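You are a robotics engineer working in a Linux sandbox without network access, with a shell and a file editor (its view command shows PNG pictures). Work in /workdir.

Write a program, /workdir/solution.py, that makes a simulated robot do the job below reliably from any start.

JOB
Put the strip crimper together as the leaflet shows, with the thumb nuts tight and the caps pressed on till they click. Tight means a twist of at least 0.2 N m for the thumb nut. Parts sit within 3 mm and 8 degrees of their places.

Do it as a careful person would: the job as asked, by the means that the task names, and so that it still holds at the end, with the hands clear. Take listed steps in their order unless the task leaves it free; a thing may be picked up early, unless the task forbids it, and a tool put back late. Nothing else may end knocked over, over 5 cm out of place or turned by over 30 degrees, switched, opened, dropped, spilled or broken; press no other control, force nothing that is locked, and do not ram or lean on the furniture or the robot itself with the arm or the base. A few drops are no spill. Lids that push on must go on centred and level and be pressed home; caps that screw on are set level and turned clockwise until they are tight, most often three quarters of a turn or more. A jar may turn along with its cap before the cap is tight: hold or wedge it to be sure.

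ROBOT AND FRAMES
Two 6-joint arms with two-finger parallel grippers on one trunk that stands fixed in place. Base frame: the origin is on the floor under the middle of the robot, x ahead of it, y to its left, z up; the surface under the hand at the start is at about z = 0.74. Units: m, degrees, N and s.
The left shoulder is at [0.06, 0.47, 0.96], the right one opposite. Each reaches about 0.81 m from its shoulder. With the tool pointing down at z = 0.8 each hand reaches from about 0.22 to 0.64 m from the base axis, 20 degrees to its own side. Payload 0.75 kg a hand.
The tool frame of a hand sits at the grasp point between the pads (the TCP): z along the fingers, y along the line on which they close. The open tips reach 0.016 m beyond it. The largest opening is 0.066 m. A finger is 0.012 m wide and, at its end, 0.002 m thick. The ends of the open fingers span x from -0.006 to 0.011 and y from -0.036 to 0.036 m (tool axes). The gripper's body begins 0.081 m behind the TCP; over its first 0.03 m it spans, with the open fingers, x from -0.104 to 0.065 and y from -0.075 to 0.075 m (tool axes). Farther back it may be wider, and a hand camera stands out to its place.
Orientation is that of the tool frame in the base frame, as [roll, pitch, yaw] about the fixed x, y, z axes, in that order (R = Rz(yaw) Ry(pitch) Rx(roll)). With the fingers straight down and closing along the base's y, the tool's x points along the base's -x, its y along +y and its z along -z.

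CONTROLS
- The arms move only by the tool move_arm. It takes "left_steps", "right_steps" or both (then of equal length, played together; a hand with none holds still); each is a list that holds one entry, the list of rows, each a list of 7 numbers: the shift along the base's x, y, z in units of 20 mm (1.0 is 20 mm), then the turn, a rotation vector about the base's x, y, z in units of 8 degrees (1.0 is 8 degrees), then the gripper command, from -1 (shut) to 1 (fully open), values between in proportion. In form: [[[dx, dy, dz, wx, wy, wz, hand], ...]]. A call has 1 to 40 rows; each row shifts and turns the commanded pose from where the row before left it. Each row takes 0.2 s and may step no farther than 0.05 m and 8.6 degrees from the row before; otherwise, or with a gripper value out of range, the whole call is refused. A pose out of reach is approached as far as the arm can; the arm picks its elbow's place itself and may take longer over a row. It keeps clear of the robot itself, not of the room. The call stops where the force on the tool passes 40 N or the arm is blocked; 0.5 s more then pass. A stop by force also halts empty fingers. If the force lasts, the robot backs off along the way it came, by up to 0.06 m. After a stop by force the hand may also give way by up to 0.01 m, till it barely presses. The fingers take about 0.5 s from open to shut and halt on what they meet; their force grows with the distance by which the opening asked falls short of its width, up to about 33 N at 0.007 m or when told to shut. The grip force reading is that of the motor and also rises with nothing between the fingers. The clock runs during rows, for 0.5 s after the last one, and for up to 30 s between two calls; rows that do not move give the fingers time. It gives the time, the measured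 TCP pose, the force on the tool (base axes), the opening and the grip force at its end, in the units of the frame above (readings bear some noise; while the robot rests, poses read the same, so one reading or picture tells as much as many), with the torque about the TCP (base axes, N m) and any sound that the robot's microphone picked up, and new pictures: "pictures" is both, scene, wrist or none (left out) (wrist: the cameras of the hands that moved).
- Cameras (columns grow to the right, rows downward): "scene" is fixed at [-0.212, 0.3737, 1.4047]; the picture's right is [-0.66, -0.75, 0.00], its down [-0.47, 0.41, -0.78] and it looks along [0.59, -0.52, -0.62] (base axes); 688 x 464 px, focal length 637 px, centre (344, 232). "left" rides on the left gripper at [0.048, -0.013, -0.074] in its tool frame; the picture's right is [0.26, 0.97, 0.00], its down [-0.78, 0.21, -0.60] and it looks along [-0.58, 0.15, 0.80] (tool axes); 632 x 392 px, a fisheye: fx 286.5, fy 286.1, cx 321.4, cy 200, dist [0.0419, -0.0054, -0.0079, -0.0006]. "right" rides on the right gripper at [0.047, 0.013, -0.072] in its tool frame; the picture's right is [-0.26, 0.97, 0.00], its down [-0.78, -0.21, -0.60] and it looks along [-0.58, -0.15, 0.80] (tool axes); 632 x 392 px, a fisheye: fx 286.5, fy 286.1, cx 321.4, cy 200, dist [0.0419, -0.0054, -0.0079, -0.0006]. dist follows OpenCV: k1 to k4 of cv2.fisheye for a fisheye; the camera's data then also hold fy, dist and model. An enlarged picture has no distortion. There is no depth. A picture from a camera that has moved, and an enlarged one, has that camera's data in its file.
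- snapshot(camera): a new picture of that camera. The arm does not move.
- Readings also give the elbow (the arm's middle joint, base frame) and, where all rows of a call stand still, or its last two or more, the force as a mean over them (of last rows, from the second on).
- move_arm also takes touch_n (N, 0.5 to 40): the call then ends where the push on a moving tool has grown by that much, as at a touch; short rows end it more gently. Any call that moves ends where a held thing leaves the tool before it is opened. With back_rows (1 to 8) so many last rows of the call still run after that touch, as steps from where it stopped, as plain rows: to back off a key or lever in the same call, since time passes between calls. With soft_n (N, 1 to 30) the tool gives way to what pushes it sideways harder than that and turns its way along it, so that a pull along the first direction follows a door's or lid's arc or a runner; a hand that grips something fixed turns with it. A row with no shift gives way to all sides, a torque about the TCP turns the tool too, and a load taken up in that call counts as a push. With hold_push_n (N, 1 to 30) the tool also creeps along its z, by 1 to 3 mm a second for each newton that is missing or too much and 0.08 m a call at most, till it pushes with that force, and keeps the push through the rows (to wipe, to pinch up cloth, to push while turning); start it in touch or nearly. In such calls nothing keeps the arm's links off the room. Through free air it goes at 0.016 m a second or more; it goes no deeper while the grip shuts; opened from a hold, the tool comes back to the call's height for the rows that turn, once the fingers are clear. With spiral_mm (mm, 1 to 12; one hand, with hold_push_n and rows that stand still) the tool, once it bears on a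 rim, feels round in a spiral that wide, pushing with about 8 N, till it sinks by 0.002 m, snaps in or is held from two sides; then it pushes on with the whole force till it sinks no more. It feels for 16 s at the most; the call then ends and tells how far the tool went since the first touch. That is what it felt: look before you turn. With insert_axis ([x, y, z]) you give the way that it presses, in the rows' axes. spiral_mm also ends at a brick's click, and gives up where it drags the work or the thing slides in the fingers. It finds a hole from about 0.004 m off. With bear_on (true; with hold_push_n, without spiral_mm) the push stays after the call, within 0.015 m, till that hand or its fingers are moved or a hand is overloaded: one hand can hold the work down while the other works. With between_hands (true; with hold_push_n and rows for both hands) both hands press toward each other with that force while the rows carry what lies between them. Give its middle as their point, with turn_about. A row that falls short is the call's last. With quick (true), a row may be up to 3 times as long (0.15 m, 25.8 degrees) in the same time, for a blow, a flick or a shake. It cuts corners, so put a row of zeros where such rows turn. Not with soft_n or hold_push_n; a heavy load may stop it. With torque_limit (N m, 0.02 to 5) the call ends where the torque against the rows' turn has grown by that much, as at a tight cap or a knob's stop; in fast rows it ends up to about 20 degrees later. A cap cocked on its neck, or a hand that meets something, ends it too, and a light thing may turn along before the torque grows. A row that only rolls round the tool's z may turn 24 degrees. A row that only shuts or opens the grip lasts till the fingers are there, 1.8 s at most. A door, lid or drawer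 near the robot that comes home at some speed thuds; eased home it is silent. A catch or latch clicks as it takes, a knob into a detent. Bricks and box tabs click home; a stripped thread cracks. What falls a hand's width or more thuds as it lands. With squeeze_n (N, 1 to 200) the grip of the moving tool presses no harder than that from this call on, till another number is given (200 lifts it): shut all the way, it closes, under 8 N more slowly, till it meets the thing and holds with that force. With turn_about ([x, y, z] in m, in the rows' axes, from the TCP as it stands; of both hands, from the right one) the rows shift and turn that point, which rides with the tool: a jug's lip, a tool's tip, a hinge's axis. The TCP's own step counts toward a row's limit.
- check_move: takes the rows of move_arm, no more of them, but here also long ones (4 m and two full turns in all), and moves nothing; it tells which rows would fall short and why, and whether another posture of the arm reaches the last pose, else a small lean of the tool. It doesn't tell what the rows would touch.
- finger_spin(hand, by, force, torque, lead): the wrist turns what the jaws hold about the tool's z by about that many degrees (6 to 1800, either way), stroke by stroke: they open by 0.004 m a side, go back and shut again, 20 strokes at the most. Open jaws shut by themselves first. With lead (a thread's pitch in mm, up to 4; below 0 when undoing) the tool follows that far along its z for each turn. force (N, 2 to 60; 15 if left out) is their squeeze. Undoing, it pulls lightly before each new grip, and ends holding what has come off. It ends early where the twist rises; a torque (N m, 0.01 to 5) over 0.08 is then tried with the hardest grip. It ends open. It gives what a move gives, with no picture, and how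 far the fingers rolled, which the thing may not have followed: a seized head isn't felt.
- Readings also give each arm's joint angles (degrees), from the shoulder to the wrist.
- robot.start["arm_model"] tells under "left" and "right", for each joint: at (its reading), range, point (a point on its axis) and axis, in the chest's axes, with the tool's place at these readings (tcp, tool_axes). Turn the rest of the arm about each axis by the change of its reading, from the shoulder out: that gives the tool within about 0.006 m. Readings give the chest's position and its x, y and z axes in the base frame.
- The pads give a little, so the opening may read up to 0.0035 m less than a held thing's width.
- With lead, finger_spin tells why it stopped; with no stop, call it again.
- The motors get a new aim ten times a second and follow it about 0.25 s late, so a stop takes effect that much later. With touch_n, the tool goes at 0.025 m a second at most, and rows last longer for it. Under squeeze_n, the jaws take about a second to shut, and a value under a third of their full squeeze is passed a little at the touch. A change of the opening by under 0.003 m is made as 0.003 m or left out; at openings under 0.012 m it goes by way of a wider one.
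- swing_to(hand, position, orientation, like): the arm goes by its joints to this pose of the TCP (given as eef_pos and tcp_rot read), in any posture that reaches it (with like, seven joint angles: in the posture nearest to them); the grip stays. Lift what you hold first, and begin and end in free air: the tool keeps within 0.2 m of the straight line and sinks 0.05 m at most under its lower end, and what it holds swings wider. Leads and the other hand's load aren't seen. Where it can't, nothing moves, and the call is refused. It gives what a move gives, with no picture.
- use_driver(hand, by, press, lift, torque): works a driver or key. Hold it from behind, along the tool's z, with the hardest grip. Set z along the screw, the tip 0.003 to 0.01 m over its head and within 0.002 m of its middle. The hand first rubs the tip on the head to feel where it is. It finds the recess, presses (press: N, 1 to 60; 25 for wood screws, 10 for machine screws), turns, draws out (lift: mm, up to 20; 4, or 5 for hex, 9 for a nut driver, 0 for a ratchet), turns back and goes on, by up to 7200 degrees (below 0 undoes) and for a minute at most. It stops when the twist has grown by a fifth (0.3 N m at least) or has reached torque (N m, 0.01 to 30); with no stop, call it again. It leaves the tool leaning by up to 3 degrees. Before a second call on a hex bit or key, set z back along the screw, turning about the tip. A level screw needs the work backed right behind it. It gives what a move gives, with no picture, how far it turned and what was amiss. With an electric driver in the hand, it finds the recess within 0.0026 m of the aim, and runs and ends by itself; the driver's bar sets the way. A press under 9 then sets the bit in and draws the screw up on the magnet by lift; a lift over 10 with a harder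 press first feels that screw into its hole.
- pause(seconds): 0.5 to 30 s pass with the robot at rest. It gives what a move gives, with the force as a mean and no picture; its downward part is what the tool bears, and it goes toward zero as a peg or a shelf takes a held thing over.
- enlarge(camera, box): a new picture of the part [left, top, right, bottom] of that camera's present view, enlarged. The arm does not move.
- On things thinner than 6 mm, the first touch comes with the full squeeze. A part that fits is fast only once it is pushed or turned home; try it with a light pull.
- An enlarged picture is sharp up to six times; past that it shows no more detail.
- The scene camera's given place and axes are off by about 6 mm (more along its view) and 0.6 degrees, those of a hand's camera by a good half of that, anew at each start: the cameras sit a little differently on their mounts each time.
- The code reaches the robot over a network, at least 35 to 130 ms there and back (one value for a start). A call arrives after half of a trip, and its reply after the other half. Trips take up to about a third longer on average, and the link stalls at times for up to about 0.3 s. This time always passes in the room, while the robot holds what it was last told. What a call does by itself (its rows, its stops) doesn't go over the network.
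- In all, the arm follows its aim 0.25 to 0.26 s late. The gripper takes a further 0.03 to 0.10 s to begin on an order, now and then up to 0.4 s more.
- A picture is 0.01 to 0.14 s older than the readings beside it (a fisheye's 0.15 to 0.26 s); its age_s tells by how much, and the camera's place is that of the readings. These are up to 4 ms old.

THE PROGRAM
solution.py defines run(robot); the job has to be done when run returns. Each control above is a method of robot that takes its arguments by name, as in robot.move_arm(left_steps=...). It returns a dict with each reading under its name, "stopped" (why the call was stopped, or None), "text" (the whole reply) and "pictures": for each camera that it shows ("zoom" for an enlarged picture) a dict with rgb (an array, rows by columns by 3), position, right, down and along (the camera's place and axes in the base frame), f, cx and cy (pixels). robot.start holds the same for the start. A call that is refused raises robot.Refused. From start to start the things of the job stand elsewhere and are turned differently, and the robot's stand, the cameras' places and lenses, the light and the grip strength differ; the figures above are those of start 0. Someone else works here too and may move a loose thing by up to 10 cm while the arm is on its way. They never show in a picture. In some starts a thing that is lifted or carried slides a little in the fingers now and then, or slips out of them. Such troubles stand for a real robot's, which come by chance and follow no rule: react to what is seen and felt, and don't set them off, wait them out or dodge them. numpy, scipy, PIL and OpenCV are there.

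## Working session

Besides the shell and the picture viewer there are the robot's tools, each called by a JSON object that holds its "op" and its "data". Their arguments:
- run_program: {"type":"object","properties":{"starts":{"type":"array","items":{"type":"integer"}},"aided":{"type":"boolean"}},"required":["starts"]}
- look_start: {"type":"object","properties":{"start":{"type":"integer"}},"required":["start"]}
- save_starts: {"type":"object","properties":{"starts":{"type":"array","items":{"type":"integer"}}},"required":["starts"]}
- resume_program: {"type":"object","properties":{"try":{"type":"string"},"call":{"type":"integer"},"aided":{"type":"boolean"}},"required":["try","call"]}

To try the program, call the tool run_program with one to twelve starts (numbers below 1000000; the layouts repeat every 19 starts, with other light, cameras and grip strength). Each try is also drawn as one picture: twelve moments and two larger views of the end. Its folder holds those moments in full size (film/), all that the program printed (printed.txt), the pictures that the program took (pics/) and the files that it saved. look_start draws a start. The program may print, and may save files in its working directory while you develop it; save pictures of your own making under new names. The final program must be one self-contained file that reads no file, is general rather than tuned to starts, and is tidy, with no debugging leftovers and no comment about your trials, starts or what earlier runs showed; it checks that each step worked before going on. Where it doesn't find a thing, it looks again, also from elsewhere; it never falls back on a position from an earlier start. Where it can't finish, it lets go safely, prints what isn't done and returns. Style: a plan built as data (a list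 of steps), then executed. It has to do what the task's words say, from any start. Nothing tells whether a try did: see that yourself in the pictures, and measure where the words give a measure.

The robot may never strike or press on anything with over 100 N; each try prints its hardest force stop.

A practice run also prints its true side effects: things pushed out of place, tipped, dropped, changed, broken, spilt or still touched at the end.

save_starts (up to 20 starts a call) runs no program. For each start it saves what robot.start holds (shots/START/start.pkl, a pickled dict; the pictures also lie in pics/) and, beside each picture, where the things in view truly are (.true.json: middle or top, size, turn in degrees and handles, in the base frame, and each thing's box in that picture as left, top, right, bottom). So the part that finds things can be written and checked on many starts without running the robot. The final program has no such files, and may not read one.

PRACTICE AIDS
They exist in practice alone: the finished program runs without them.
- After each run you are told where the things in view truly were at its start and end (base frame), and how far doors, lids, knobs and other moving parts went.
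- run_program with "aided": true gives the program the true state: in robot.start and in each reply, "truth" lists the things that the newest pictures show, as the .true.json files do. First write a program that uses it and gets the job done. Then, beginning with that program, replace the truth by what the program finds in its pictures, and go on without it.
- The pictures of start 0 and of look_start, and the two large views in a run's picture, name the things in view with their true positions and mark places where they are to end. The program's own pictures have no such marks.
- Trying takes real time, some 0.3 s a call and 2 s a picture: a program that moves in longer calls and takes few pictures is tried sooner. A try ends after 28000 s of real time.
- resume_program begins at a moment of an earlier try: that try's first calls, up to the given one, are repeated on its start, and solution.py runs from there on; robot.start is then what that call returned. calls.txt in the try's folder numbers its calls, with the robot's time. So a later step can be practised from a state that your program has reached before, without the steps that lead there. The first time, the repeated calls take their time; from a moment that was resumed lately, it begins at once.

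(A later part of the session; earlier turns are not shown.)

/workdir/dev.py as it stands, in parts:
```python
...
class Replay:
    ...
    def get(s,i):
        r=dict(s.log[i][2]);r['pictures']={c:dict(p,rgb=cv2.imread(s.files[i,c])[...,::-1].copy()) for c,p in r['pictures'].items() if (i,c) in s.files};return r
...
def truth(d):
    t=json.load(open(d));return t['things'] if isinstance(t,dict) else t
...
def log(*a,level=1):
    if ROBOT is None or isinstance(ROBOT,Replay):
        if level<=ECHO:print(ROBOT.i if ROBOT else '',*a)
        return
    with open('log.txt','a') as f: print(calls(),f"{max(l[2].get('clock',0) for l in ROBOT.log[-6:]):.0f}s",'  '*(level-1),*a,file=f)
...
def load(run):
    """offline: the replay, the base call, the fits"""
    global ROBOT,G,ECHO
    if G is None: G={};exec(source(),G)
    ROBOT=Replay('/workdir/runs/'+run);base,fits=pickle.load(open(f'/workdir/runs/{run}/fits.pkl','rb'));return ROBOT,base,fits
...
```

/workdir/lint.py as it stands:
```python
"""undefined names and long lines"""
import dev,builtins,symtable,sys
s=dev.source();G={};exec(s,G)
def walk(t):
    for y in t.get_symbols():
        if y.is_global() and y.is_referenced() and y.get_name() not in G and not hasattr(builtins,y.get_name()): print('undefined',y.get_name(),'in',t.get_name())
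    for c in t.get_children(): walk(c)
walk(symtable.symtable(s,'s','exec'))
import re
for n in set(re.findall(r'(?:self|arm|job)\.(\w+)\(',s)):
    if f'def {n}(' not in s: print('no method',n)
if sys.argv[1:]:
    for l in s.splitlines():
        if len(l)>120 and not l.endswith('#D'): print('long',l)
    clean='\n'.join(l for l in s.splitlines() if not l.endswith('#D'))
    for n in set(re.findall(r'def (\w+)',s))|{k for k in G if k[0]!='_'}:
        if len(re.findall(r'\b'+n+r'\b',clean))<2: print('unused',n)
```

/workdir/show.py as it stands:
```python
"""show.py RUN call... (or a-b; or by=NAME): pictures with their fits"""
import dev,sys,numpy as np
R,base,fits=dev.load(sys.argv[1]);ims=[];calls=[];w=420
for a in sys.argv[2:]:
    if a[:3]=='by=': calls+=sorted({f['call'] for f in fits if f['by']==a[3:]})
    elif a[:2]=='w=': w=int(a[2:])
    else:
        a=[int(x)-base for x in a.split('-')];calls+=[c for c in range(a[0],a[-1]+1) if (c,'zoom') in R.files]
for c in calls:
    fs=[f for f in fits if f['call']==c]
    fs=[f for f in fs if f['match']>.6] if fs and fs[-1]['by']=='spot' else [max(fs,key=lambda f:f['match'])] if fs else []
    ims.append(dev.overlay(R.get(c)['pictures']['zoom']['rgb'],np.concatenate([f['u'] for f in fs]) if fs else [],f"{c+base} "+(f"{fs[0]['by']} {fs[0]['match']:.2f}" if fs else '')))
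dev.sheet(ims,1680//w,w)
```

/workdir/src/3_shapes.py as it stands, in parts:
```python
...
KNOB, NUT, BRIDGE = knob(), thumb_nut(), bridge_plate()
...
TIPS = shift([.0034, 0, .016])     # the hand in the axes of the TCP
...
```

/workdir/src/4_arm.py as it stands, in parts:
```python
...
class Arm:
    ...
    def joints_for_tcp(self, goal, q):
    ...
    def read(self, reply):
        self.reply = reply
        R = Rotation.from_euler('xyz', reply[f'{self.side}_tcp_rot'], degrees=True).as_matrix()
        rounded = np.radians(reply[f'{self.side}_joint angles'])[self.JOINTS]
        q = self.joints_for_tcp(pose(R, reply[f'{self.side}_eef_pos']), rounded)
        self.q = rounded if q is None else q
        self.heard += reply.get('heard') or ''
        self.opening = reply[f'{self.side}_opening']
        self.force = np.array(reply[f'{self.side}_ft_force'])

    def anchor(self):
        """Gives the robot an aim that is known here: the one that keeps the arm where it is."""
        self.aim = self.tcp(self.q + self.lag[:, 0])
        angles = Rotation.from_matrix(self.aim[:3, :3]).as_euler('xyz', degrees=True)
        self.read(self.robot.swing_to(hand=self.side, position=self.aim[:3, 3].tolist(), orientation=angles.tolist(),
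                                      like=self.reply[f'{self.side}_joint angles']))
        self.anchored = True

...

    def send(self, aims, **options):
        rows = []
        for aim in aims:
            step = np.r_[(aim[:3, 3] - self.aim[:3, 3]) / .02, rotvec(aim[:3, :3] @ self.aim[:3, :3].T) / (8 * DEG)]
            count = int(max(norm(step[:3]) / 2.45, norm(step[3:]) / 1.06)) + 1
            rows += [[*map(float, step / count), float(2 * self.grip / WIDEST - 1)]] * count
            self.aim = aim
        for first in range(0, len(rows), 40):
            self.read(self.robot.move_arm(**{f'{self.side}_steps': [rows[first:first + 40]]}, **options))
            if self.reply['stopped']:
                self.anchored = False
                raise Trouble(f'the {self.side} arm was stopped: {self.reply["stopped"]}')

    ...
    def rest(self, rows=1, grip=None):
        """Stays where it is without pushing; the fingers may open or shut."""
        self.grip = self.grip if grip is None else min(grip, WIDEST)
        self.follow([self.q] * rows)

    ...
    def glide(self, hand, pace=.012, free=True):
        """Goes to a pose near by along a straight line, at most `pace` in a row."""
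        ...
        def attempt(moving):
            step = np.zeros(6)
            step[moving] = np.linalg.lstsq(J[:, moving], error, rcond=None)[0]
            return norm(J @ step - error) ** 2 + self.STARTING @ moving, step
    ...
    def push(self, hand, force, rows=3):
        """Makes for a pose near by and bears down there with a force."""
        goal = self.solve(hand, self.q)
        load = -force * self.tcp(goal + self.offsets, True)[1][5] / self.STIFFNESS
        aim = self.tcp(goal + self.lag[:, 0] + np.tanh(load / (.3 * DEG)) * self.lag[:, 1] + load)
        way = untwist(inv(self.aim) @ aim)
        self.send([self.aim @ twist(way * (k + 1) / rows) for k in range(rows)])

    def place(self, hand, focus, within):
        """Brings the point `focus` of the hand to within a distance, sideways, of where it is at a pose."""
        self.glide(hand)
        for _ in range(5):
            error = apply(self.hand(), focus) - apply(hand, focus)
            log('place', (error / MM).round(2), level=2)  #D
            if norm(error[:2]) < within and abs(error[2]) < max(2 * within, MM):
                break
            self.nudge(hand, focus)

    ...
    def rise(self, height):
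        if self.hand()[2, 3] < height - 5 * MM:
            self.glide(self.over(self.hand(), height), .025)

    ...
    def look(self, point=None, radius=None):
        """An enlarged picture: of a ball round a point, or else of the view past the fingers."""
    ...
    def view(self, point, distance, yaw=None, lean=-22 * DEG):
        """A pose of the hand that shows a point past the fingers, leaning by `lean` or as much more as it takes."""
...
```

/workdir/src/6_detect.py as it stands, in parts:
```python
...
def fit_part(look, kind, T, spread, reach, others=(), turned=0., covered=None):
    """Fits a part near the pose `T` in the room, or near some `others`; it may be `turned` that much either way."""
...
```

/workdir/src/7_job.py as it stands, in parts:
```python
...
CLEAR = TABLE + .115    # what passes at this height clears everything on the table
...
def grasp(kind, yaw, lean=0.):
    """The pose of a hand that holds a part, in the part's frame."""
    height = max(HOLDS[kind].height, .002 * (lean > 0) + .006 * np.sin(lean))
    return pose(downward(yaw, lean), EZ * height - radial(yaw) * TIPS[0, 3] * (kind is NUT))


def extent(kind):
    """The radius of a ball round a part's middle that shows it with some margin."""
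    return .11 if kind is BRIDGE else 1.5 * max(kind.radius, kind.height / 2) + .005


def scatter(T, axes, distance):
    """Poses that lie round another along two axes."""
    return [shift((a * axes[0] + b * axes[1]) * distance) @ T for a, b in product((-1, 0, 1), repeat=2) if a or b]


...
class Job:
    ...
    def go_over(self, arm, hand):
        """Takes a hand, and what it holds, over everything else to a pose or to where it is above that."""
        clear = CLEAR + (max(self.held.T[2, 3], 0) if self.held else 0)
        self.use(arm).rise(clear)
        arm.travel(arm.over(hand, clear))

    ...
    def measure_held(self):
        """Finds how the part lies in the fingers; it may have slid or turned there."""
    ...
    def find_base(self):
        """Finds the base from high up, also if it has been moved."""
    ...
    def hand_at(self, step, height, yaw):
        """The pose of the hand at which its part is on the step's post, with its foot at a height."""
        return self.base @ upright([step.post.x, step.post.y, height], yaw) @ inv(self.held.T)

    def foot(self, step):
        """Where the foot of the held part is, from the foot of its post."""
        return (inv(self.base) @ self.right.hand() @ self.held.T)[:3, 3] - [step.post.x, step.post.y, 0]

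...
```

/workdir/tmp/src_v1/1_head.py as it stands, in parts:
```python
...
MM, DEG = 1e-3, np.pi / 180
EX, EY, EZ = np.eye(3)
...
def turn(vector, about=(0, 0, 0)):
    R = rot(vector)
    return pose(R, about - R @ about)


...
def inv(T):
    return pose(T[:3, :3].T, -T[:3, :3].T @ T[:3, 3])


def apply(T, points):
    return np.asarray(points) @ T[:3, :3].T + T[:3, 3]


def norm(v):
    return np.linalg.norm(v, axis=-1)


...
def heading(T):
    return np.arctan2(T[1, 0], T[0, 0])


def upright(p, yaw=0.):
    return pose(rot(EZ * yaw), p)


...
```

```bash
cd /workdir; for s in 0 1 3 5 7 8 15 16; do echo == $s; awk '/ spin /{p=1} p{print} /TROUBLE/{if(p)exit}' runs/017_start$s/log.txt | grep -v -E "^[0-9]+ [0-9]+s    " | sed -E 's/ +/ /g' | cut -c1-420 | head -24; done
```

```text
== 0
648 856s spin [ 2.63 -1.18 54.3 ] [-1.6 -1.1 -2.7] [0.05, -0.26, -0.01] stopped: the force on the tool changed by as much as was asked; the commanded pose is now the measured one
fingers rolled: 288.0
strokes: 4 [('fingers rolled', 288.0), ('strokes', 4)]
653 859s check 0.88 [ 0. -0. -2.5 -0.4 0.1 4.7]
653 859s TROUBLE the thumb nut is not in its place
== 1
739 964s spin [-3.21 -1.6 46.3 ] [-7.1 -6. 0. ] [0.15, -0.27, 0.07] fingers rolled: 504.0
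strokes: 7 [('strokes', 7), ('left_mean force', [0.16, -0.21, 0.09]), ('fingers rolled', 504.0), ('right_mean force', [-6.89, -5.76, -0.28])]
741 996s spin [-2.75 -0.28 46.81] [-3.2 -3.3 -1. ] [0.16, -0.27, 0.1] fingers rolled: 3.0
strokes: 3
stopped: the arm has no room for the strokes [('strokes', 3), ('fingers rolled', 3.0)]
747 1000s check 0.94 [ 0.1 -0.1 3.5 -0. -0.5 3.7]
747 1000s TROUBLE the thumb nut is not in its place
== 3
709 908s spin [-0.3 0.64 47.71] [ 5.4 3.7 -0.3] [-0.21, 0.13, 0.03] fingers rolled: 540.0
strokes: 9 [('right_mean force', [4.25, 3.09, 0.37]), ('strokes', 9), ('fingers rolled', 540.0), ('left_mean force', [0.09, -0.03, 0.02])]
711 983s spin [-7.41 -5.94 45.78] [-1.2 4.5 2.3] [-0.21, 0.04, -0.04] fingers rolled: 266.0
strokes: 5 [('right_mean force', [0.13, 3.52, 2.5]), ('strokes', 5), ('fingers rolled', 266.0), ('left_mean force', [0.05, 0.02, -0.07])]
713 1038s spin [-2.68 3.77 56.29] [-2.9 -1.6 -1.9] [0.12, -0.26, 0.09] stopped: the force on the tool changed by as much as was asked; the commanded pose is now the measured one
fingers rolled: 126.0
strokes: 2 [('strokes', 2), ('fingers rolled', 126.0)]
718 1042s check 0.88 [ 0.2 -0. -5.5 -0.2 0.2 3. ]
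718 1042s TROUBLE the thumb nut is not in its place
== 5
578 816s spin [-1.06 0.62 44.83] [-0.4 -0.2 1.7] [-0.04, -0.03, 0.08] fingers rolled: 413.0
strokes: 4 [('fingers rolled', 413.0), ('strokes', 4), ('left_mean force', [0.01, 0.11, 0.17]), ('right_mean force', [0.35, 0.34, 2.27])]
580 871s spin [-0.18 3.45 57.34] [ 4.4 4.8 -4. ] [0.2, -0.11, -0.01] stopped: the force on the tool changed by as much as was asked; the commanded pose is now the measured one
fingers rolled: 180.0
strokes: 2 [('fingers rolled', 180.0), ('strokes', 2)]
585 874s check 0.32 [-0.2 -0. -2.2 -0.1 0.2 2.1]
585 874s TROUBLE the thumb nut is not in its place
== 7
598 848s spin [-3.29 8.44 48.87] [7.4 0.8 1.4] [-0.11, 0.33, 0.02] fingers rolled: 490.0
strokes: 4 [('left_mean force', [0.5, -0.22, -0.08]), ('strokes', 4), ('fingers rolled', 490.0), ('right_mean force', [6.88, 1.27, 0.85])]
600 927s spin [ 2.04 -8.15 52.88] [-2.9 -0.6 5.5] [-0.04, 0.01, 0.04] fingers rolled: 99.0
strokes: 4
stopped: the grip shut on nothing [('left_mean force', [0.08, -0.09, 0.08]), ('strokes', 4), ('fingers rolled', 99.0), ('right_mean force', [-3.17, -0.79, 4.05])]
606 932s check 0.19 [-0. -0.1 -3.8 -0.2 -0.1 -0.1]
606 932s TROUBLE the thumb nut is not in its place
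== 8
578 806s spin [-2.79 -2.54 49.3 ] [-5.1 -1.8 1.4] [-0.04, -0.02, 0.0] fingers rolled: 203.0
strokes: 5 [('right_mean force', [-5.83, -2.61, 0.58]), ('strokes', 5), ('left_mean force', [0.3, -0.05, -0.02]), ('fingers rolled', 203.0)]
580 855s spin [ 1.91 -18.11 39.37] [3.8 1.6 2.5] [-0.07, 0.26, -0.06] fingers rolled: 0.0
strokes: 0
stopped: the grip shut on nothing [('right_mean force', [1.85, 0.9, 1.86]), ('strokes', 0), ('left_mean force', [0.07, -0.02, -0.02]), ('fingers rolled', 0.0)]
586 860s check 0.2 [-0. -0.2 1.5 0.5 -0.5 -0. ]
586 860s TROUBLE the thumb nut is not in its place
== 15
722 960s spin [-8.35 1.54 40.04] [-10.6 -6.9 9.7] [0.21, -0.8, -0.42] fingers rolled: 243.0
strokes: 4 [('right_mean force', [-9.37, -5.55, 9.53]), ('fingers rolled', 243.0), ('strokes', 4), ('left_mean force', [0.51, -0.11, -0.28])]
724 1028s spin [ 0.47 0.88 40. ] [-1.1 -0.8 2. ] [-0.09, 0.23, -0.08] fingers rolled: 501.0
strokes: 8 [('right_mean force', [-1.11, -0.8, 1.55]), ('fingers rolled', 501.0), ('strokes', 8), ('left_mean force', [0.03, -0.05, -0.08])]
726 1077s spin [-0.31 -0.63 38.85] [ 0.7 -1. -0.7] [0.26, -0.09, -0.01] fingers rolled: 375.0
strokes: 5
stopped: the arm has no room for the strokes [('strokes', 5), ('fingers rolled', 375.0)]
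732 1082s check 0.89 [-0.1 -0.2 -1. -0.1 -0.1 2.1]
732 1082s === step 13 thumb nut
736 1091s spot [0.28 0.03 0.74] 0.9
736 1091s grasp thumb nut left yaw -31 lean 33 cost 2.8
740 1096s close 0.91 [-0.7 1.2 0.4]
749 1106s shut [0. 0.4 0.9] opening 0.0246 32.7
753 1111s held 0.83 180 moved [ 0.1 -0.1 -0.1 -0. 0. 0.1] at [0.4 0.02 5.99] axis [-31.6 0.2]
755 1116s set down [1.1 0.5 0.9] [-3.1 5. 8.1]
761 1126s grasp thumb nut right yaw 120 lean 0 cost 1.7
765 1132s close 0.95 [ 0. -0.3 -0.9]
771 1138s TROUBLE something is in the way of the fingers at the thumb nut
== 16
601 855s spin [ 0.32 0.42 48.79] [3.5 1.9 0.7] [-0.1, 0.13, 0.06] fingers rolled: 321.0
strokes: 7 [('right_mean force', [2.89, 0.99, 0.41]), ('left_mean force', [0.2, 0.2, 0.12]), ('strokes', 7), ('fingers rolled', 321.0)]
603 946s spin [-0.32 1.49 39.51] [ 1.4 -0.2 1.4] [-0.09, 0.16, 0.04] fingers rolled: 171.0
strokes: 6 [('right_mean force', [1.78, 0.05, 0.62]), ('left_mean force', [-0.11, 0.0, 0.07]), ('strokes', 6), ('fingers rolled', 171.0)]
605 1017s spin [-4.48 1.64 48.78] [-3.7 -0.8 -1. ] [0.01, -0.22, 0.04] fingers rolled: 162.0
strokes: 3 [('right_mean force', [-4.73, -1.03, -1.84]), ('left_mean force', [-0.09, -0.06, -0.01]), ('strokes', 3), ('fingers rolled', 162.0)]
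607 1106s spin [-3.76 0.48 45.48] [ 1.4 -0.1 2.3] [-0.02, 0.18, 0.09] fingers rolled: 73.0
strokes: 3 [('right_mean force', [1.13, -0.53, 2.76]), ('left_mean force', [0.02, 0.02, -0.16]), ('strokes', 3), ('fingers rolled', 73.0)]
609 1191s spin [-3.07 1.12 48.47] [ 4.9 1.4 -2.7] [-0.04, 0.21, -0.01] fingers rolled: 305.0
strokes: 5 [('right_mean force', [5.38, 1.39, -2.39]), ('left_mean force', [-0.06, 0.08, -0.16]), ('strokes', 5), ('fingers rolled', 305.0)]
615 1196s check 0.89 [ 0. 0. -0.3 -0.2 -0.6 2.5]
615 1196s === step 13 thumb nut
619 1208s grasp thumb nut right yaw 33 lean 0 cost 1.8
622 1211s close 0.88 [-0. -0.2 1.1]
625 1216s shut [-0. 0.1 -0.1] opening 0.0246 29.5
629 1224s held 0.96 180 moved [-0.1 0.1 -0. 0. -0. 0.2] at [-3.53 -0.04 5.51] axis [-0. 0.1]
630 1224s base 0.85 97 [-0. -0.01 -0.15 -0.31 0.44 -0.64] sd [0.18 0.18 0.34]
631 1226s === step hover 
632 1226s held 0.94 180 moved [-0.1 0.1 0. -0. -0. 0. ] at [-3.48 -0.04 5.46] axis [-0.1 0.1]
633 1226s base 1.0 55 [-0. 0.02 0.02 0.31 0.02 0.51] sd [0.23 0.18 0.24]
641 1235s gate 0.053 from [ 0.4 -0.6 2.2] dip [ 0.2 -0.2 -2.5] to [-0.3 0.1 -3.8] [2.8 0. 8.8]
642 1288s spin [-0.16 0.89 49.11] [-6.1 -1.2 -0.3] [0.15, -0.25, 0.02] fingers rolled: 236.0
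strokes: 6
stopped: the arm has no room for the strokes [('strokes', 6), ('fingers rolled', 236.0)]
```

```bash
cd /workdir; ls runs/017_start15 | head -50 | tr '\n' ' '; echo; cat runs/017_start15/printed.txt | tail -5; cat dev.py | head -120; cat exp_a.py exp_resume.py build.py
```

```text
calls.txt ck_1025.pkl ck_1089.pkl ck_116.pkl ck_129.pkl ck_166.pkl ck_218.pkl ck_260.pkl ck_275.pkl ck_294.pkl ck_314.pkl ck_355.pkl ck_367.pkl ck_402.pkl ck_412.pkl ck_428.pkl ck_451.pkl ck_468.pkl ck_479.pkl ck_48.pkl ck_516.pkl ck_528.pkl ck_562.pkl ck_575.pkl ck_612.pkl ck_63.pkl ck_630.pkl ck_647.pkl ck_671.pkl ck_711.pkl ck_732.pkl ck_74.pkl ck_795.pkl ck_852.pkl ck_906.pkl ck_971.pkl film film.png fits.pkl log.pkl log.txt pics printed.txt solution.py 
CRASH Trouble(Trouble('the right arm was stopped: stopped in row 2 (right hand): the force on the tool pas
"""dev harness: records calls, replays them offline"""
import pickle,glob,json,time,os,sys,numpy as np,cv2
np.set_printoptions(precision=4,suppress=True,linewidth=170)
def strip(r):
    d={k:v for k,v in r.items() if k!='pictures'}
    d['pictures']={c:{k:v for k,v in p.items() if k!='rgb'} for c,p in (r.get('pictures') or {}).items()};return d
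class Rec:
    def __init__(s,robot):
        s._r=robot;s.start=robot.start;s.Refused=robot.Refused;s.log=[('start',{},strip(robot.start))];s.tag=None
    def __getattr__(s,n):
        if n[0]=='_': raise AttributeError(n)
        f=getattr(s._r,n)
        def g(**kw):
            t=time.time();r=f(**kw);d=strip(r);d['wall']=time.time()-t;d['tag']=s.tag;s.log.append((n,kw,d));return r
        return g
    def save(s): pickle.dump(s.log,open('log.pkl','wb'))
class Replay:
    class Refused(Exception): pass
    def __init__(s,d):
        s.d=d;s.log=pickle.load(open(d+'/log.pkl','rb'));s.i=0;s.tag=None;s.files={}
        fs={c:sorted(glob.glob(f'{d}/pics/*_{c}.png'),key=lambda f:int(os.path.basename(f).split('_')[0])) for c in('zoom','left','right','scene')}
        for i,(n,kw,r) in list(enumerate(s.log))[::-1]:
            for c in r['pictures']:
                if fs[c]: s.files[i,c]=fs[c].pop()
        s.start=s.get(0)
    def get(s,i):
        r=dict(s.log[i][2]);r['pictures']={c:dict(p,rgb=cv2.imread(s.files[i,c])[...,::-1].copy()) for c,p in r['pictures'].items() if (i,c) in s.files};return r
    def __getattr__(s,n):
        if n[0]=='_': raise AttributeError(n)
        def g(**kw):
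            s.i+=1;assert s.log[s.i][0]==n,(s.i,n,s.log[s.i][0]);return s.get(s.i)
        return g
def source(): return ''.join(open(f).read() for f in sorted(glob.glob('/workdir/src/*.py')))
def truth(d):
    t=json.load(open(d));return t['things'] if isinstance(t,dict) else t
ROBOT=None;G=None;ECHO=1;BASE_CALLS=0
def calls(): return BASE_CALLS+len(ROBOT.log)-1
def log(*a,level=1):
    if ROBOT is None or isinstance(ROBOT,Replay):
        if level<=ECHO:print(ROBOT.i if ROBOT else '',*a)
        return
    with open('log.txt','a') as f: print(calls(),f"{max(l[2].get('clock',0) for l in ROBOT.log[-6:]):.0f}s",'  '*(level-1),*a,file=f)
def checkpoint(job,name):
    if ROBOT is None or isinstance(ROBOT,Replay): log('=== step',name);return
    ids={id(v):k for k,v in G.items() if isinstance(v,(type,G['Kind']))}
    class P(pickle.Pickler):
        def persistent_id(s,o): return 'robot' if o is ROBOT else ids.get(id(o))
    rough=job.rough;job.rough=rough.astype(np.float16)
    with open(f'ck_{calls()}.pkl','wb') as f: P(f).dump(job)
    job.rough=rough;log('=== step',name,G['PLAN'][name].kind.name if isinstance(name,int) else '');save_all()
def restore(fn):
    class U(pickle.Unpickler):
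        def persistent_load(s,k): return ROBOT if k=='robot' else G[k]
    job=U(open(fn,'rb')).load();job.rough=job.rough.astype(np.float32);return job
FITS=[]
def hook():
    """records every edge fit for show.py"""
    P=G['Picture'];init=P.__init__
    def new_init(s,d): init(s,d);s.call=len(ROBOT.log)-1
    P.__init__=new_init
    fe=G['fit_edges'];fp=G['fit_part'];ctx={}
    def fit_edges(picture,T,model,covered,*a,**k):
        fit=fe(picture,T,model,covered,*a,**k)
        f=sys._getframe(1);names=[]
        while f and len(names)<4: names.append(f.f_code.co_name);f=f.f_back
        def px(T):
            e=G['in_sight'](picture,T,model,covered);return picture.pixel(G['apply'](T,e[:,0])).astype(np.float16)
        FITS.append(dict(call=picture.call,by=[n for n in names if n!='fit_part'][0],T0=T,T=fit.T,match=fit.match,u=px(fit.T),**ctx));return fit
    def fit_part(look,kind,T,*a,**k):
        ctx.update(kind=kind.name,side=look.arm.side,q=look.q,opening=look.opening,offsets=look.arm.offsets,mount=look.arm.mount,world=T)
        try: return fp(look,kind,T,*a,**k)
        finally: ctx.clear()
    G['fit_edges']=fit_edges;G['fit_part']=fit_part
def save_all():
    ROBOT.save();pickle.dump((BASE_CALLS,FITS),open('fits.pkl','wb'))
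def load(run):
    """offline: the replay, the base call, the fits"""
    global ROBOT,G,ECHO
    if G is None: G={};exec(source(),G)
    ROBOT=Replay('/workdir/runs/'+run);base,fits=pickle.load(open(f'/workdir/runs/{run}/fits.pkl','rb'));return ROBOT,base,fits
class Zero:
    start=None
def look_of(R,f):
    if Zero.start is None: Zero.start=pickle.load(open('/workdir/shots/0/start.pkl','rb'))
    class S: start=dict(Zero.start,**{k:v for k,v in R.start.items() if k in('arm_model','chest position')})
    arm=G['Arm'](S,f['side']);arm.q,arm.offsets,arm.mount,arm.opening=f['q'],f['offsets'],f['mount'],f['opening']
    return G['Look'](arm,f['q'],f['opening'],G['Picture'](R.get(f['call'])['pictures']['zoom']))
def overlay(rgb,u,text=''):
    im=np.ascontiguousarray(rgb[...,::-1])
    for p in np.float32(u): cv2.circle(im,(int(p[0]*8+.5),int(p[1]*8+.5)),10,(255,0,255),-1,cv2.LINE_AA,3)
    cv2.putText(im,text,(4,20),0,.7,(0,255,255),2);return im
def sheet(ims,cols=4,w=420,fn='/workdir/tmp/m.png'):
    ims=[cv2.resize(i,(w,w),interpolation=cv2.INTER_AREA) for i in ims];cols=min(cols,len(ims));ims+=[ims[0]*0]*(-len(ims)%cols)
    cv2.imwrite(fn,np.vstack([np.hstack(ims[i:i+cols]) for i in range(0,len(ims),cols)]))
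UPTO=17
def run(robot):
    job=Job(robot);job.prepare()
    for i in range(UPTO):
        checkpoint(job,i);job.carry_out(PLAN[i])
    checkpoint(job,'end')
UPTO=17
def run(robot):
    job=dev.restore(RESUME)
    for i in range(len(job.fitted),UPTO):
        checkpoint(job,i);job.carry_out(PLAN[i])
    checkpoint(job,'end')
"""python3 build.py [exp_file] -> solution.py with the recording harness; python3 build.py final -> the bare program"""
import sys,dev
s=dev.source()
if sys.argv[1:]==['final']:
    s=''.join(l for l in s.splitlines(True) if not l.rstrip().endswith('#D'))
else:
    args=sys.argv[1:]
    if args[:1]==['resume']:
        s+=f'\nRESUME={"/workdir/runs/"+args[1]+"/ck_"+args[2]+".pkl"!r};dev.BASE_CALLS={args[2]}\n'+open('exp_resume.py').read();args=args[3:]
    for f in args: s+='\n'+(f if '=' in f else open(f).read())+'\n'
    s="import sys as _s;_s.path.insert(0,'/workdir');import dev\n"+s+'''
_run=run
def run(robot):
    robot=dev.ROBOT=dev.Rec(robot);dev.G=globals();dev.hook()
    try: _run(robot)
    except Exception as e:
        import traceback;dev.log(traceback.format_exc());print('CRASH',repr(e)[:100])
    finally: dev.save_all()
'''
open('/workdir/solution.py','w').write(s)
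```

```bash
cd /workdir; cat src/3_shapes.py; grep -n "finger_spin" runs/017_start15/calls.txt | head
```

```text
# ------------------------------------------------------------------------------------------ the things

@dataclass(eq=False)
class Kind:
    """A kind of part.  Its frame lies under its middle, with z up its axis."""
    name: str
    radius: float
    height: float
    bore: float             # radius of the hole in its top
    fixed: np.ndarray       # edges that do not depend on the view
    solids: list            # (radius or outline, bottom, top) of what hides its edges
    period: float = 0.      # the turn after which it looks the same; 0 if it is round
    dome: float = 0.        # the height of its rounded top
    clarity: float = 1.     # the share of its edges that stand out; glossy sides mirror what is round them

    def __post_init__(self):
        def radii(outline):
            rim = polygon(outline, 0, 40)[:, 0]
            return np.interp(np.arange(720) * DEG / 2, np.arctan2(rim[:, 1], rim[:, 0]), norm(rim), period=2 * np.pi)
        self.solids = [(r if np.isscalar(r) else radii(r), z0, z1) for r, z0, z1 in self.solids]

    def model(self, eye):
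        e = [self.fixed] + [flanks(r, z0, z1, eye) for r, z0, z1 in self.solids if np.isscalar(r)]
        if self.dome:
            centre, size = EZ * (self.height - self.dome), np.array([self.radius, self.radius, self.dome])
            view = (eye - centre) / size
            side = unit(np.cross(view, EZ))
            axes = np.array([side, np.cross(side, unit(view)), unit(view)])
            rim = (radial(np.linspace(.1, np.pi - .1, 30)) * np.sqrt(1 - norm(view) ** -2) + EZ / norm(view)) @ axes
            e.append(edges(centre + rim * size, np.cross(rim, view) * size, rim * size))
        e = np.concatenate(e)
        return e[~self.hides(e[:, 0], eye)]

    def hides(self, X, eye):
        ray = X[:, None] + unit(eye - X)[:, None] * np.geomspace(.4 * MM, .07, 40)[:, None]
        r, angle, z = norm(ray[..., :2]), np.arctan2(ray[..., 1], ray[..., 0]), ray[..., 2]
        hidden = np.zeros(len(X), bool)
        for outline, z0, z1 in self.solids:
            if not np.isscalar(outline):
                outline = outline[np.round(angle / DEG * 2).astype(int)]
            hidden |= ((r < outline - 5e-5) & (r > self.bore + 5e-5) & (z > z0) & (z < z1 - 5e-5)).any(1)
        return hidden


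CHAMFER = .6 * MM


def tube(name, r, h, bore):
    c = CHAMFER
    fixed = [circle(r - c, h), circle(r, h - c), circle(r, c / 3), circle(bore + c, h, 24), circle(bore, h - c, 24)]
    return Kind(name, r, h, bore + c, np.concatenate(fixed), [(r, c / 3, h - c)])


def cap(name, r, h, dome):
    return Kind(name, r, h, 0, circle(r, 0, 60), [(r, 0, h - dome)], dome=dome, clarity=.85)


def rollers():
    tooth = np.array([[18.53, -1.85, 0], [21, -1.46, 0], [23.15, -.61, 0]]) * MM
    tooth = np.r_[tooth, tooth[::-1] * [1, -1, 1]]
    flutes = np.concatenate([tooth @ rot(EZ * k * 20 * DEG).T for k in range(18)])
    hexagon = .0112 * radial(np.arange(6) * 60 * DEG)
    body = [polygon(flutes, .024), polygon(flutes, 0)]
    hub = [circle(.00633, .047), polygon(hexagon, .047, 6), circle(.0117, .024), circle(.0117, .0344)]
    return (Kind('plain roller', .023, .024, .00633, np.concatenate(body + [circle(.00633, .024)]),
                 [(flutes, 0, .024)], 20 * DEG),
            Kind('driving roller', .023, .047, .00633, np.concatenate(body + hub),
                 [(flutes, 0, .024), (.0117, .024, .0344), (hexagon, .035, .047)], 60 * DEG))


def knob():
    angle = np.arange(48) * 7.5 * DEG
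    lobes = radial(angle) * (.0227 + .00227 * np.cos(6 * angle))[:, None]
    fixed = [polygon(lobes, .02, 2), polygon(lobes, 0, 2), circle(.0063, .02)]
    return Kind('knob', .025, .02, .0063, np.concatenate(fixed), [(lobes, 0, .02)], 60 * DEG)


def thumb_nut():
    knurl = radial(np.arange(72) * 5 * DEG) * np.resize([1, .97], 72)[:, None]
    fixed = [polygon(.0124 * knurl, .014), polygon(.013 * knurl, .0134), polygon(.013 * knurl, .0045),
             circle(.00385, .014, 24)]
    return Kind('thumb nut', .013, .014, .0039, np.concatenate(fixed), [(.013 * knurl, .0045, .0134)], 10 * DEG)


def bridge_plate():
    corners = [radial((np.linspace(0, 90, 5) + 90 * k) * DEG) * .012 + [x * .083, y * .008, 0]
               for k, (x, y) in enumerate([(1, 1), (-1, 1), (-1, -1), (1, -1)])]
    outline = np.concatenate(corners)
    fixed = [polygon(outline, z) for z in (0, .007)]
    fixed += [line([-.08, y, z], [.08, y, z], 30, EY * y) for y in (-.02, .02) for z in (0, .007)]
    fixed += [circle(.0124, .007, 30, (.0218, 0))] + [circle(.0034, .007, 16, (x, 0)) for x in (-.078, -.0218, .078)]
    return Kind('bridge plate', .02, .007, 0, np.concatenate(fixed), [(outline, 0, .007)], 360 * DEG)


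SLEEVE = tube('spacer sleeve', .008, .034, .00335)
BUSH = tube('steel bush', .006, .034, .00335)
COLLAR = tube('bronze collar', .013, .009, .00635)
GUIDE = tube('guide roller', .011, .030, .00335)
GREEN_CAP = cap('green cap', .008, .013, .004)
RED_CAP = cap('red cap', .011, .0145, .0055)
PLAIN, DRIVING = rollers()
KNOB, NUT, BRIDGE = knob(), thumb_nut(), bridge_plate()

# The base's frame lies in the middle of its top.  Its posts: place, radius, height and chamfer.
Post = namedtuple('Post', 'name x y radius height chamfer')
STUD_A = Post('outer stud', -.078, .022, .00296, .053, .0011)
STUD_B = Post('middle stud', -.0218, .022, .00296, .053, .0011)
STUD_C = Post('other outer stud', .078, .022, .00296, .053, .0011)
SHAFT = Post('shaft', .0218, .022, .00594, .073, .0015)
PIN_A = Post('pin', -.0235, -.038, .00296, .039, .0011)
PIN_B = Post('other pin', .0235, -.038, .00296, .039, .0011)
POSTS = STUD_A, STUD_B, STUD_C, SHAFT, PIN_A, PIN_B
BASE_HALF, BASE_SIDE, BASE_FILLET = np.array([.1, .06]), .0144, .00293
BASE_TOP = .016     # above the table


def base_outline(eye):
    """The outline of the base's slab, whose edges are rounded."""
    e = []
    for axis, sign in (0, 1), (0, -1), (1, 1), (1, -1):
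        out, along = np.eye(3)[axis] * sign, np.eye(3)[1 - axis]
        depth = BASE_SIDE - BASE_FILLET if eye @ out > BASE_HALF[axis] else BASE_FILLET
        core = out * (BASE_HALF[axis] - BASE_FILLET) - EZ * depth
        n = unit(np.cross(along, eye - core))
        n *= np.sign(n @ out)
        half = along * (BASE_HALF[1 - axis] - .006)
        e.append(line(core + BASE_FILLET * n - half, core + BASE_FILLET * n + half, 50 if axis else 30, n, BLUER))
    return np.concatenate(e)


def base_model(eye):
    e = [base_outline(eye)]
    for _, x, y, r, h, c in POSTS:
        e += [circle(r - .9 * c, h, 16, (x, y)), circle(r, h - 1.1 * c, 20, (x, y)), circle(r, 0, 12, (x, y)),
              flanks(r, .003, h - c, eye, 8, (x, y))]
    e = np.concatenate(e)
    return e[~behind_cylinders(e[:, 0], eye, [(x, y, r - 2e-4, 0, h - 1.3 * c) for _, x, y, r, h, c in POSTS])]


# A hand's frame lies between the ends of its fingers.  Each finger is a pyramid; its faces lie, at a height d above
# its end, at a + b d from the middle (half width) or from the opening's side (inner and outer face).
HALF_WIDTH, OUTER_HALF_WIDTH, INNER_FACE, OUTER_FACE = (.0051, .345), (.0048, .205), (0, .097), (.0019, .44)
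TIPS = shift([.0034, 0, .016])     # the hand in the axes of the TCP
WIDEST = .066


def finger_edges(opening):
    def corner(width, face, x, y, d):
        return np.array([x * (width[0] + width[1] * d), y * (opening / 2 + face[0] + face[1] * d), -d])
    e = []
    for y in -1, 1:
        far, near, outer = (HALF_WIDTH, INNER_FACE, -1, y), (HALF_WIDTH, INNER_FACE, 1, y), \
            (OUTER_HALF_WIDTH, OUTER_FACE, 1, y)
        e += [line(corner(*far, 0), corner(*far, .03), 20, (-1, -y, 0), DARKER),
              line(corner(*near, 0), corner(*far, 0), 10, (0, -y, 1), DARKER),
              line(corner(*outer, 0), corner(*outer, .03), 20, (1, y, 1), DARKER)]
    return np.concatenate(e)


def behind_fingers(X, eye, opening, margin=.7 * MM):
    hidden = np.zeros(len(X), bool)
    half = opening / 2
    for y in -1, 1:
        blade = [(0, 0, 1, margin), (0, -y, -INNER_FACE[1], margin - half),
                 (0, y, OUTER_FACE[1], half + OUTER_FACE[0] + margin)]
        blade += [(x, 0, HALF_WIDTH[1], HALF_WIDTH[0] + margin) for x in (-1, 1)]
        root = [(0, 0, 1, -.047), (0, -y, 0, -half - .007), (0, y, 0, half + .05), (1, 0, 0, .023), (-1, 0, 0, .023)]
        hidden |= behind_planes(X, eye, blade) | behind_planes(X, eye, root)
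    return hidden


722:722 959.7 s finger_spin
724:724 1028.3 s finger_spin
726:726 1077.1 s finger_spin
806:806 1238.6 s finger_spin
```

```bash
cd /workdir; python3 - <<'E'
import json,glob,pickle,numpy as np,dev
for s in (0,2,11,13,5):
    seen={}
    for f in sorted(glob.glob(f'shots/{s}/**/*.true.json',recursive=True)):
        for t in dev.truth(f): seen[t['name']]=t
    for n,t in seen.items():
        if 'leaf' in n or 'base' in n or 'sheet' in n or 'card' in n: print(s,{k:v for k,v in t.items() if k!='box'})
st=pickle.load(open('shots/0/start.pkl','rb'));print(st['arm_model']['right']['range'],st['arm_model']['right']['axis'],st['arm_model']['right']['tool_axes'])
E
grep -h -A1 "=== step 12" runs/017_start*/log.txt | head -0; for s in 0 3 5 7 15; do echo $s $(awk '/=== step 12/{p=1} p&&/hover/{print $1,$2;exit}' runs/017_start$s/log.txt); done
```

```text
0 {'name': 'crimper base', 'centre': [0.406, -0.259, 0.784], 'size': [0.2, 0.12, 0.089], 'yaw': 20.0, 'tilt': 0, 'foot_top_z': [0.74, 0.829]}
2 {'name': 'crimper base', 'centre': [0.486, -0.12, 0.784], 'size': [0.2, 0.12, 0.089], 'yaw': -22.0, 'tilt': 0, 'foot_top_z': [0.74, 0.829]}
11 {'name': 'crimper base', 'centre': [0.422, -0.1, 0.784], 'size': [0.2, 0.12, 0.089], 'yaw': 64.0, 'tilt': 0, 'foot_top_z': [0.74, 0.829]}
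13 {'name': 'crimper base', 'centre': [0.404, -0.116, 0.784], 'size': [0.2, 0.12, 0.089], 'yaw': 24.0, 'tilt': 0, 'foot_top_z': [0.74, 0.829]}
5 {'name': 'crimper base', 'centre': [0.324, -0.247, 0.784], 'size': [0.2, 0.12, 0.089], 'yaw': -50.0, 'tilt': 0, 'foot_top_z': [0.74, 0.829]}
[[-175.0, 175.0], [-104.0, 70.0], [0.0, 0.0], [2.0, 178.0], [-175.0, 175.0], [-105.0, 126.0], [-175.0, 175.0]] [[0.0, 0.0, 1.0], [-0.7725, 0.635, 0.0], [0.0, 0.0, 0.0], [-0.7725, 0.635, 0.0], [0.6348, 0.7722, 0.0271], [-0.7725, 0.635, 0.0026], [-0.0118, -0.0102, -0.9999]] [[-0.9999, -0.0038, 0.011], [-0.004, 0.9999, -0.0102], [-0.011, -0.0102, -0.9999]]
0 637 780s
3 699 835s
5 572 745s
7 591 782s
15 711 888s
```

View /workdir/runs/017_start5/film.png

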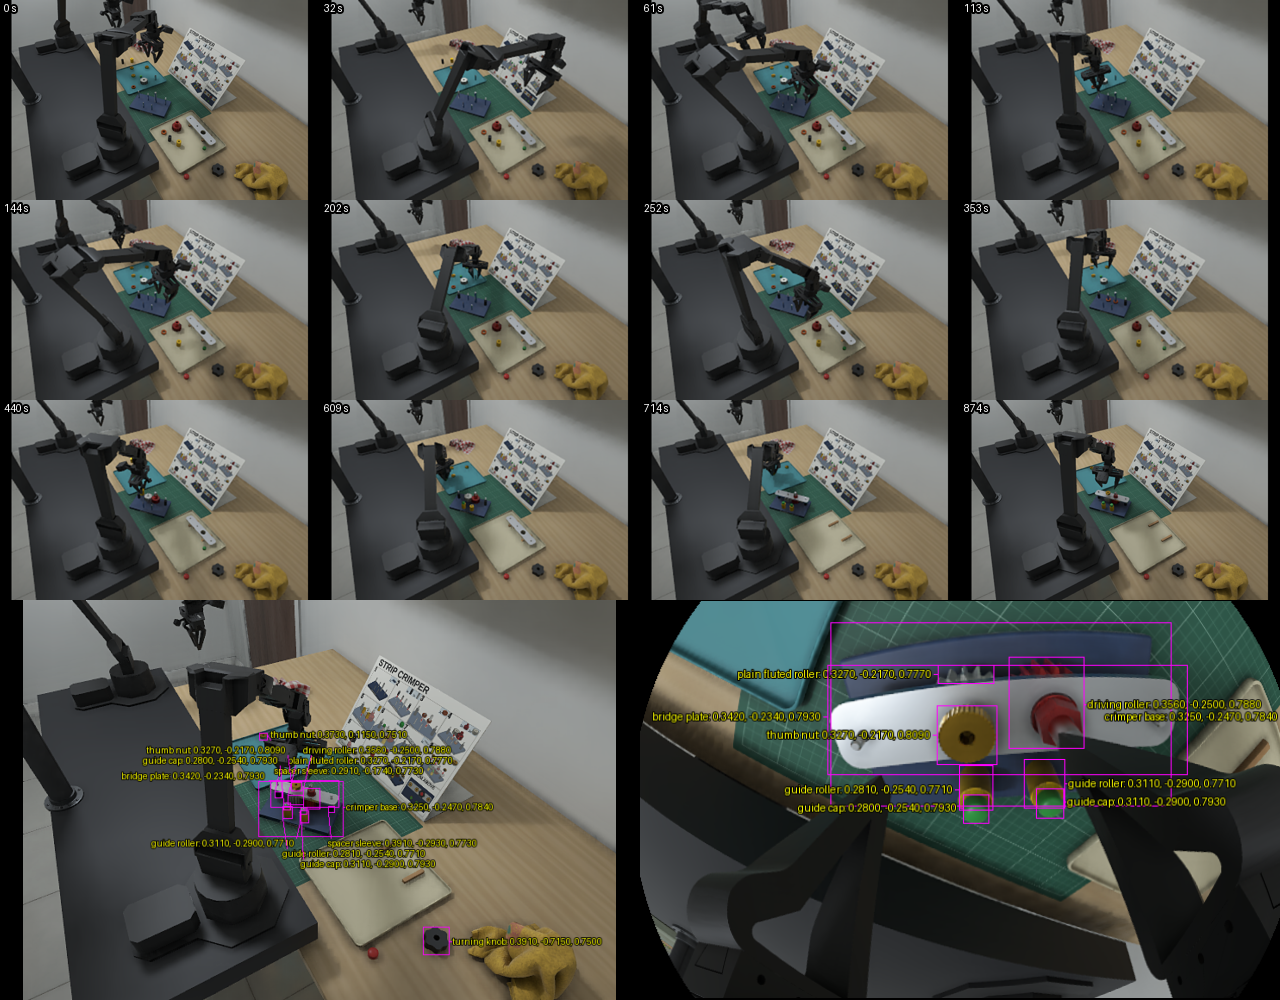

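```bash
cd /workdir
python3 - <<'E'
import re
p='src/4_arm.py';s=open(p).read()
s=s.replace("""    def send(self, aims, **options):
        rows = []
""","""    def send(self, aims, swift=False, **options):
        rows = []
""").replace("norm(step[3:]) / 1.06)) + 1","norm(step[3:]) / (2.95 if swift else 1.06))) + 1")
s=s.replace("""    def place(self, hand, focus, within):""","""    def roll(self, to, pace=23 * DEG, **options):
        \"\"\"Turns the last joint alone; as its reading grows, a hand that points down turns clockwise.\"\"\"
        angle = to - self.joints_for_tcp(self.aim, self.q)[5]
        count = int(abs(angle) / pace) + 1
        self.send([self.aim @ turn(EZ * angle * (k + 1) / count) for k in range(count)], swift=True, **options)

    def place(self, hand, focus, within):""")
s=s.replace("""        self.force = np.array(reply[f'{self.side}_ft_force'])
""","""        self.force = np.array(reply[f'{self.side}_ft_force'])
        self.twist = -reply[f'{self.side}_moment'][2]
""")
open(p,'w').write(s)
E
cat > exp_screw.py <<'E'
def st(arm,tag,job,step):
    lag=(arm.joints_for_tcp(arm.aim,arm.q)[5]-arm.q[5])/DEG
    log(tag,'q5',round(arm.q[5]/DEG,1),'lag',round(lag,2),'M',arm.reply['right_moment'],'F',arm.force,'foot',(job.foot(step)/MM).round(1),'op',arm.opening,arm.reply['right_grasp_force'],arm.reply.get('heard'))
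def nutfit(self,step,T):
    arm=self.right
    fit=fit_part(arm.look(apply(T,EZ*.007),extent(NUT)),NUT,T,[2*DEG,2*DEG,5*DEG,.002,.002,.002],.002,scatter(T,(EX,EY),.002),turned=5*DEG)
    log('nut',round(fit.match,2),((apply(inv(self.base),fit.T[:3,3])-[step.post.x,step.post.y,0])/MM).round(2),'tilt',(fit.T[:2,2]/DEG).round(1))
    return fit.T
def screw(self,step,yaw):
    arm=self.right
    arm.glide(self.hand_at(step,.046,yaw),.005,free=False);st(arm,'down',self,step)
    arm.push(self.hand_at(step,self.foot(step)[2],yaw),4);st(arm,'push',self,step)
    self.measure_held()
    T=arm.hand()@self.held.T
    for stroke in range(14):
        low=apply(inv(self.base),T[:3,3])[2]<.0428
        stopped=False
        try: arm.roll(160*DEG,(8 if low else 23)*DEG,torque_limit=.15)
        except Trouble as t:
            stopped=True;log('stop',t)
        st(arm,'rolled',self,step)
        if stopped:
            arm.anchor();st(arm,'anchored',self,step)
            for k in range(16):
                to=arm.joints_for_tcp(arm.aim,arm.q)[5]+(1 if k else 1.5)*DEG
                if to>172*DEG: break
                arm.roll(to);st(arm,'tighten',self,step)
                if abs(arm.twist)>.4: break
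            stopped=abs(arm.twist)>.4
        T=arm.hand()@self.held.T
        arm.rest();arm.rest(3,grip=.034);st(arm,'open',self,step)
        if stopped:
            nutfit(self,step,T);break
        arm.roll(-160*DEG);st(arm,'back',self,step)
        T=nutfit(self,step,upright(T[:3,3],heading(T)))
        hand=upright(T[:3,3])@grasp(NUT,heading(arm.hand())+np.pi)
        arm.place(hand,(-TIPS[0,3],0,0),.6*MM)
        arm.rest(4,grip=0)
        self.held.T=inv(arm.hand())@T;self.held.T[1,3]=0;st(arm,'shut',self,step)
        if stroke<1:
            arm.push(arm.hand(),3)
    self.held=None
    arm.rise(CLEAR);self.find_base()
    self.go_over(arm, arm.view(apply(self.base, [step.post.x, step.post.y, step.seat]), .2, lean=-12 * DEG))
Job.screw=screw
def carry_out(self,step): self.attempt(step)
Job.carry_out=carry_out
E
python3 build.py resume 017_start5 572 exp_screw.py && python3 lint.py; ls runs/017_start5/ck_572.pkl; sed -n 570,574p runs/017_start5/calls.txt
```

```text
runs/017_start5/ck_572.pkl
570 743.1 s enlarge
571 743.4 s enlarge
572 745.0 s move_arm
573 745.1 s enlarge
574 745.4 s enlarge
```

{"op": "resume_program", "data": {"try": "017_start5", "call": 572}}

```text
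start 5: the program ran to its end; ended at 1419 s after 492 calls; force stops 0; side effects: none; picture: runs/018_start5/film.png
truly, at the start (base frame, m): crimper base middle [0.324, -0.247, 0.784], turned -50.0 degrees; steel bush middle [0.455, -0.065, 0.761], turned -90.0 degrees; bronze collar middle [0.305, -0.065, 0.748], turned -90.0 degrees; spacer sleeve middle [0.348, 0.211, 0.757], turned -102.0 degrees; guide roller middle [0.41, 0.195, 0.755], turned 71.0 degrees; bronze collar middle [0.295, -0.441, 0.748], turned -89.0 degrees; spacer sleeve middle [0.296, -0.493, 0.761], turned -89.0 degrees; guide roller middle [0.318, -0.533, 0.759], turned 159.0 degrees; plain fluted roller middle [0.38, -0.055, 0.756], turned -90.0 degrees; driving roller middle [0.362, -0.449, 0.767], turned -89.0 degrees; bridge plate middle [0.451, -0.518, 0.756], turned -89.0 degrees; turning knob middle [0.391, -0.715, 0.75], turned -4.0 degrees; guide cap middle [0.388, 0.006, 0.75], turned -29.0 degrees; guide cap middle [0.408, -0.607, 0.75], turned -150.0 degrees; thumb nut middle [0.348, 0.033, 0.751], turned 112.0 degrees; thumb nut middle [0.373, 0.115, 0.751], turned -54.0 degrees
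truly, at the end (base frame, m): crimper base middle [0.323, -0.249, 0.784], turned -50.0 degrees; bronze collar middle [0.353, -0.251, 0.76], turned 149.0 degrees; spacer sleeve middle [0.39, -0.294, 0.773], turned 177.0 degrees; guide roller middle [0.309, -0.291, 0.771], turned -50.0 degrees; bronze collar middle [0.326, -0.218, 0.76], turned 61.0 degrees; spacer sleeve middle [0.289, -0.175, 0.773], turned 11.0 degrees; guide roller middle [0.279, -0.255, 0.771], turned -62.0 degrees; plain fluted roller middle [0.326, -0.218, 0.777], turned -40.0 degrees; driving roller middle [0.354, -0.251, 0.788], turned -69.0 degrees; bridge plate middle [0.34, -0.235, 0.793], turned -50.0 degrees; turning knob middle [0.392, -0.714, 0.75], turned -4.0 degrees; guide cap middle [0.309, -0.291, 0.793], turned 160.0 degrees; guide cap middle [0.279, -0.255, 0.793], turned 10.0 degrees; thumb nut middle [0.326, -0.218, 0.804], turned 118.0 degrees; thumb nut middle [0.289, -0.175, 0.804], turned -31.0 degrees; thumb nut middle [0.39, -0.294, 0.804], turned 82.0 degrees
CRASH Trouble('the fingers missed the knob')
```

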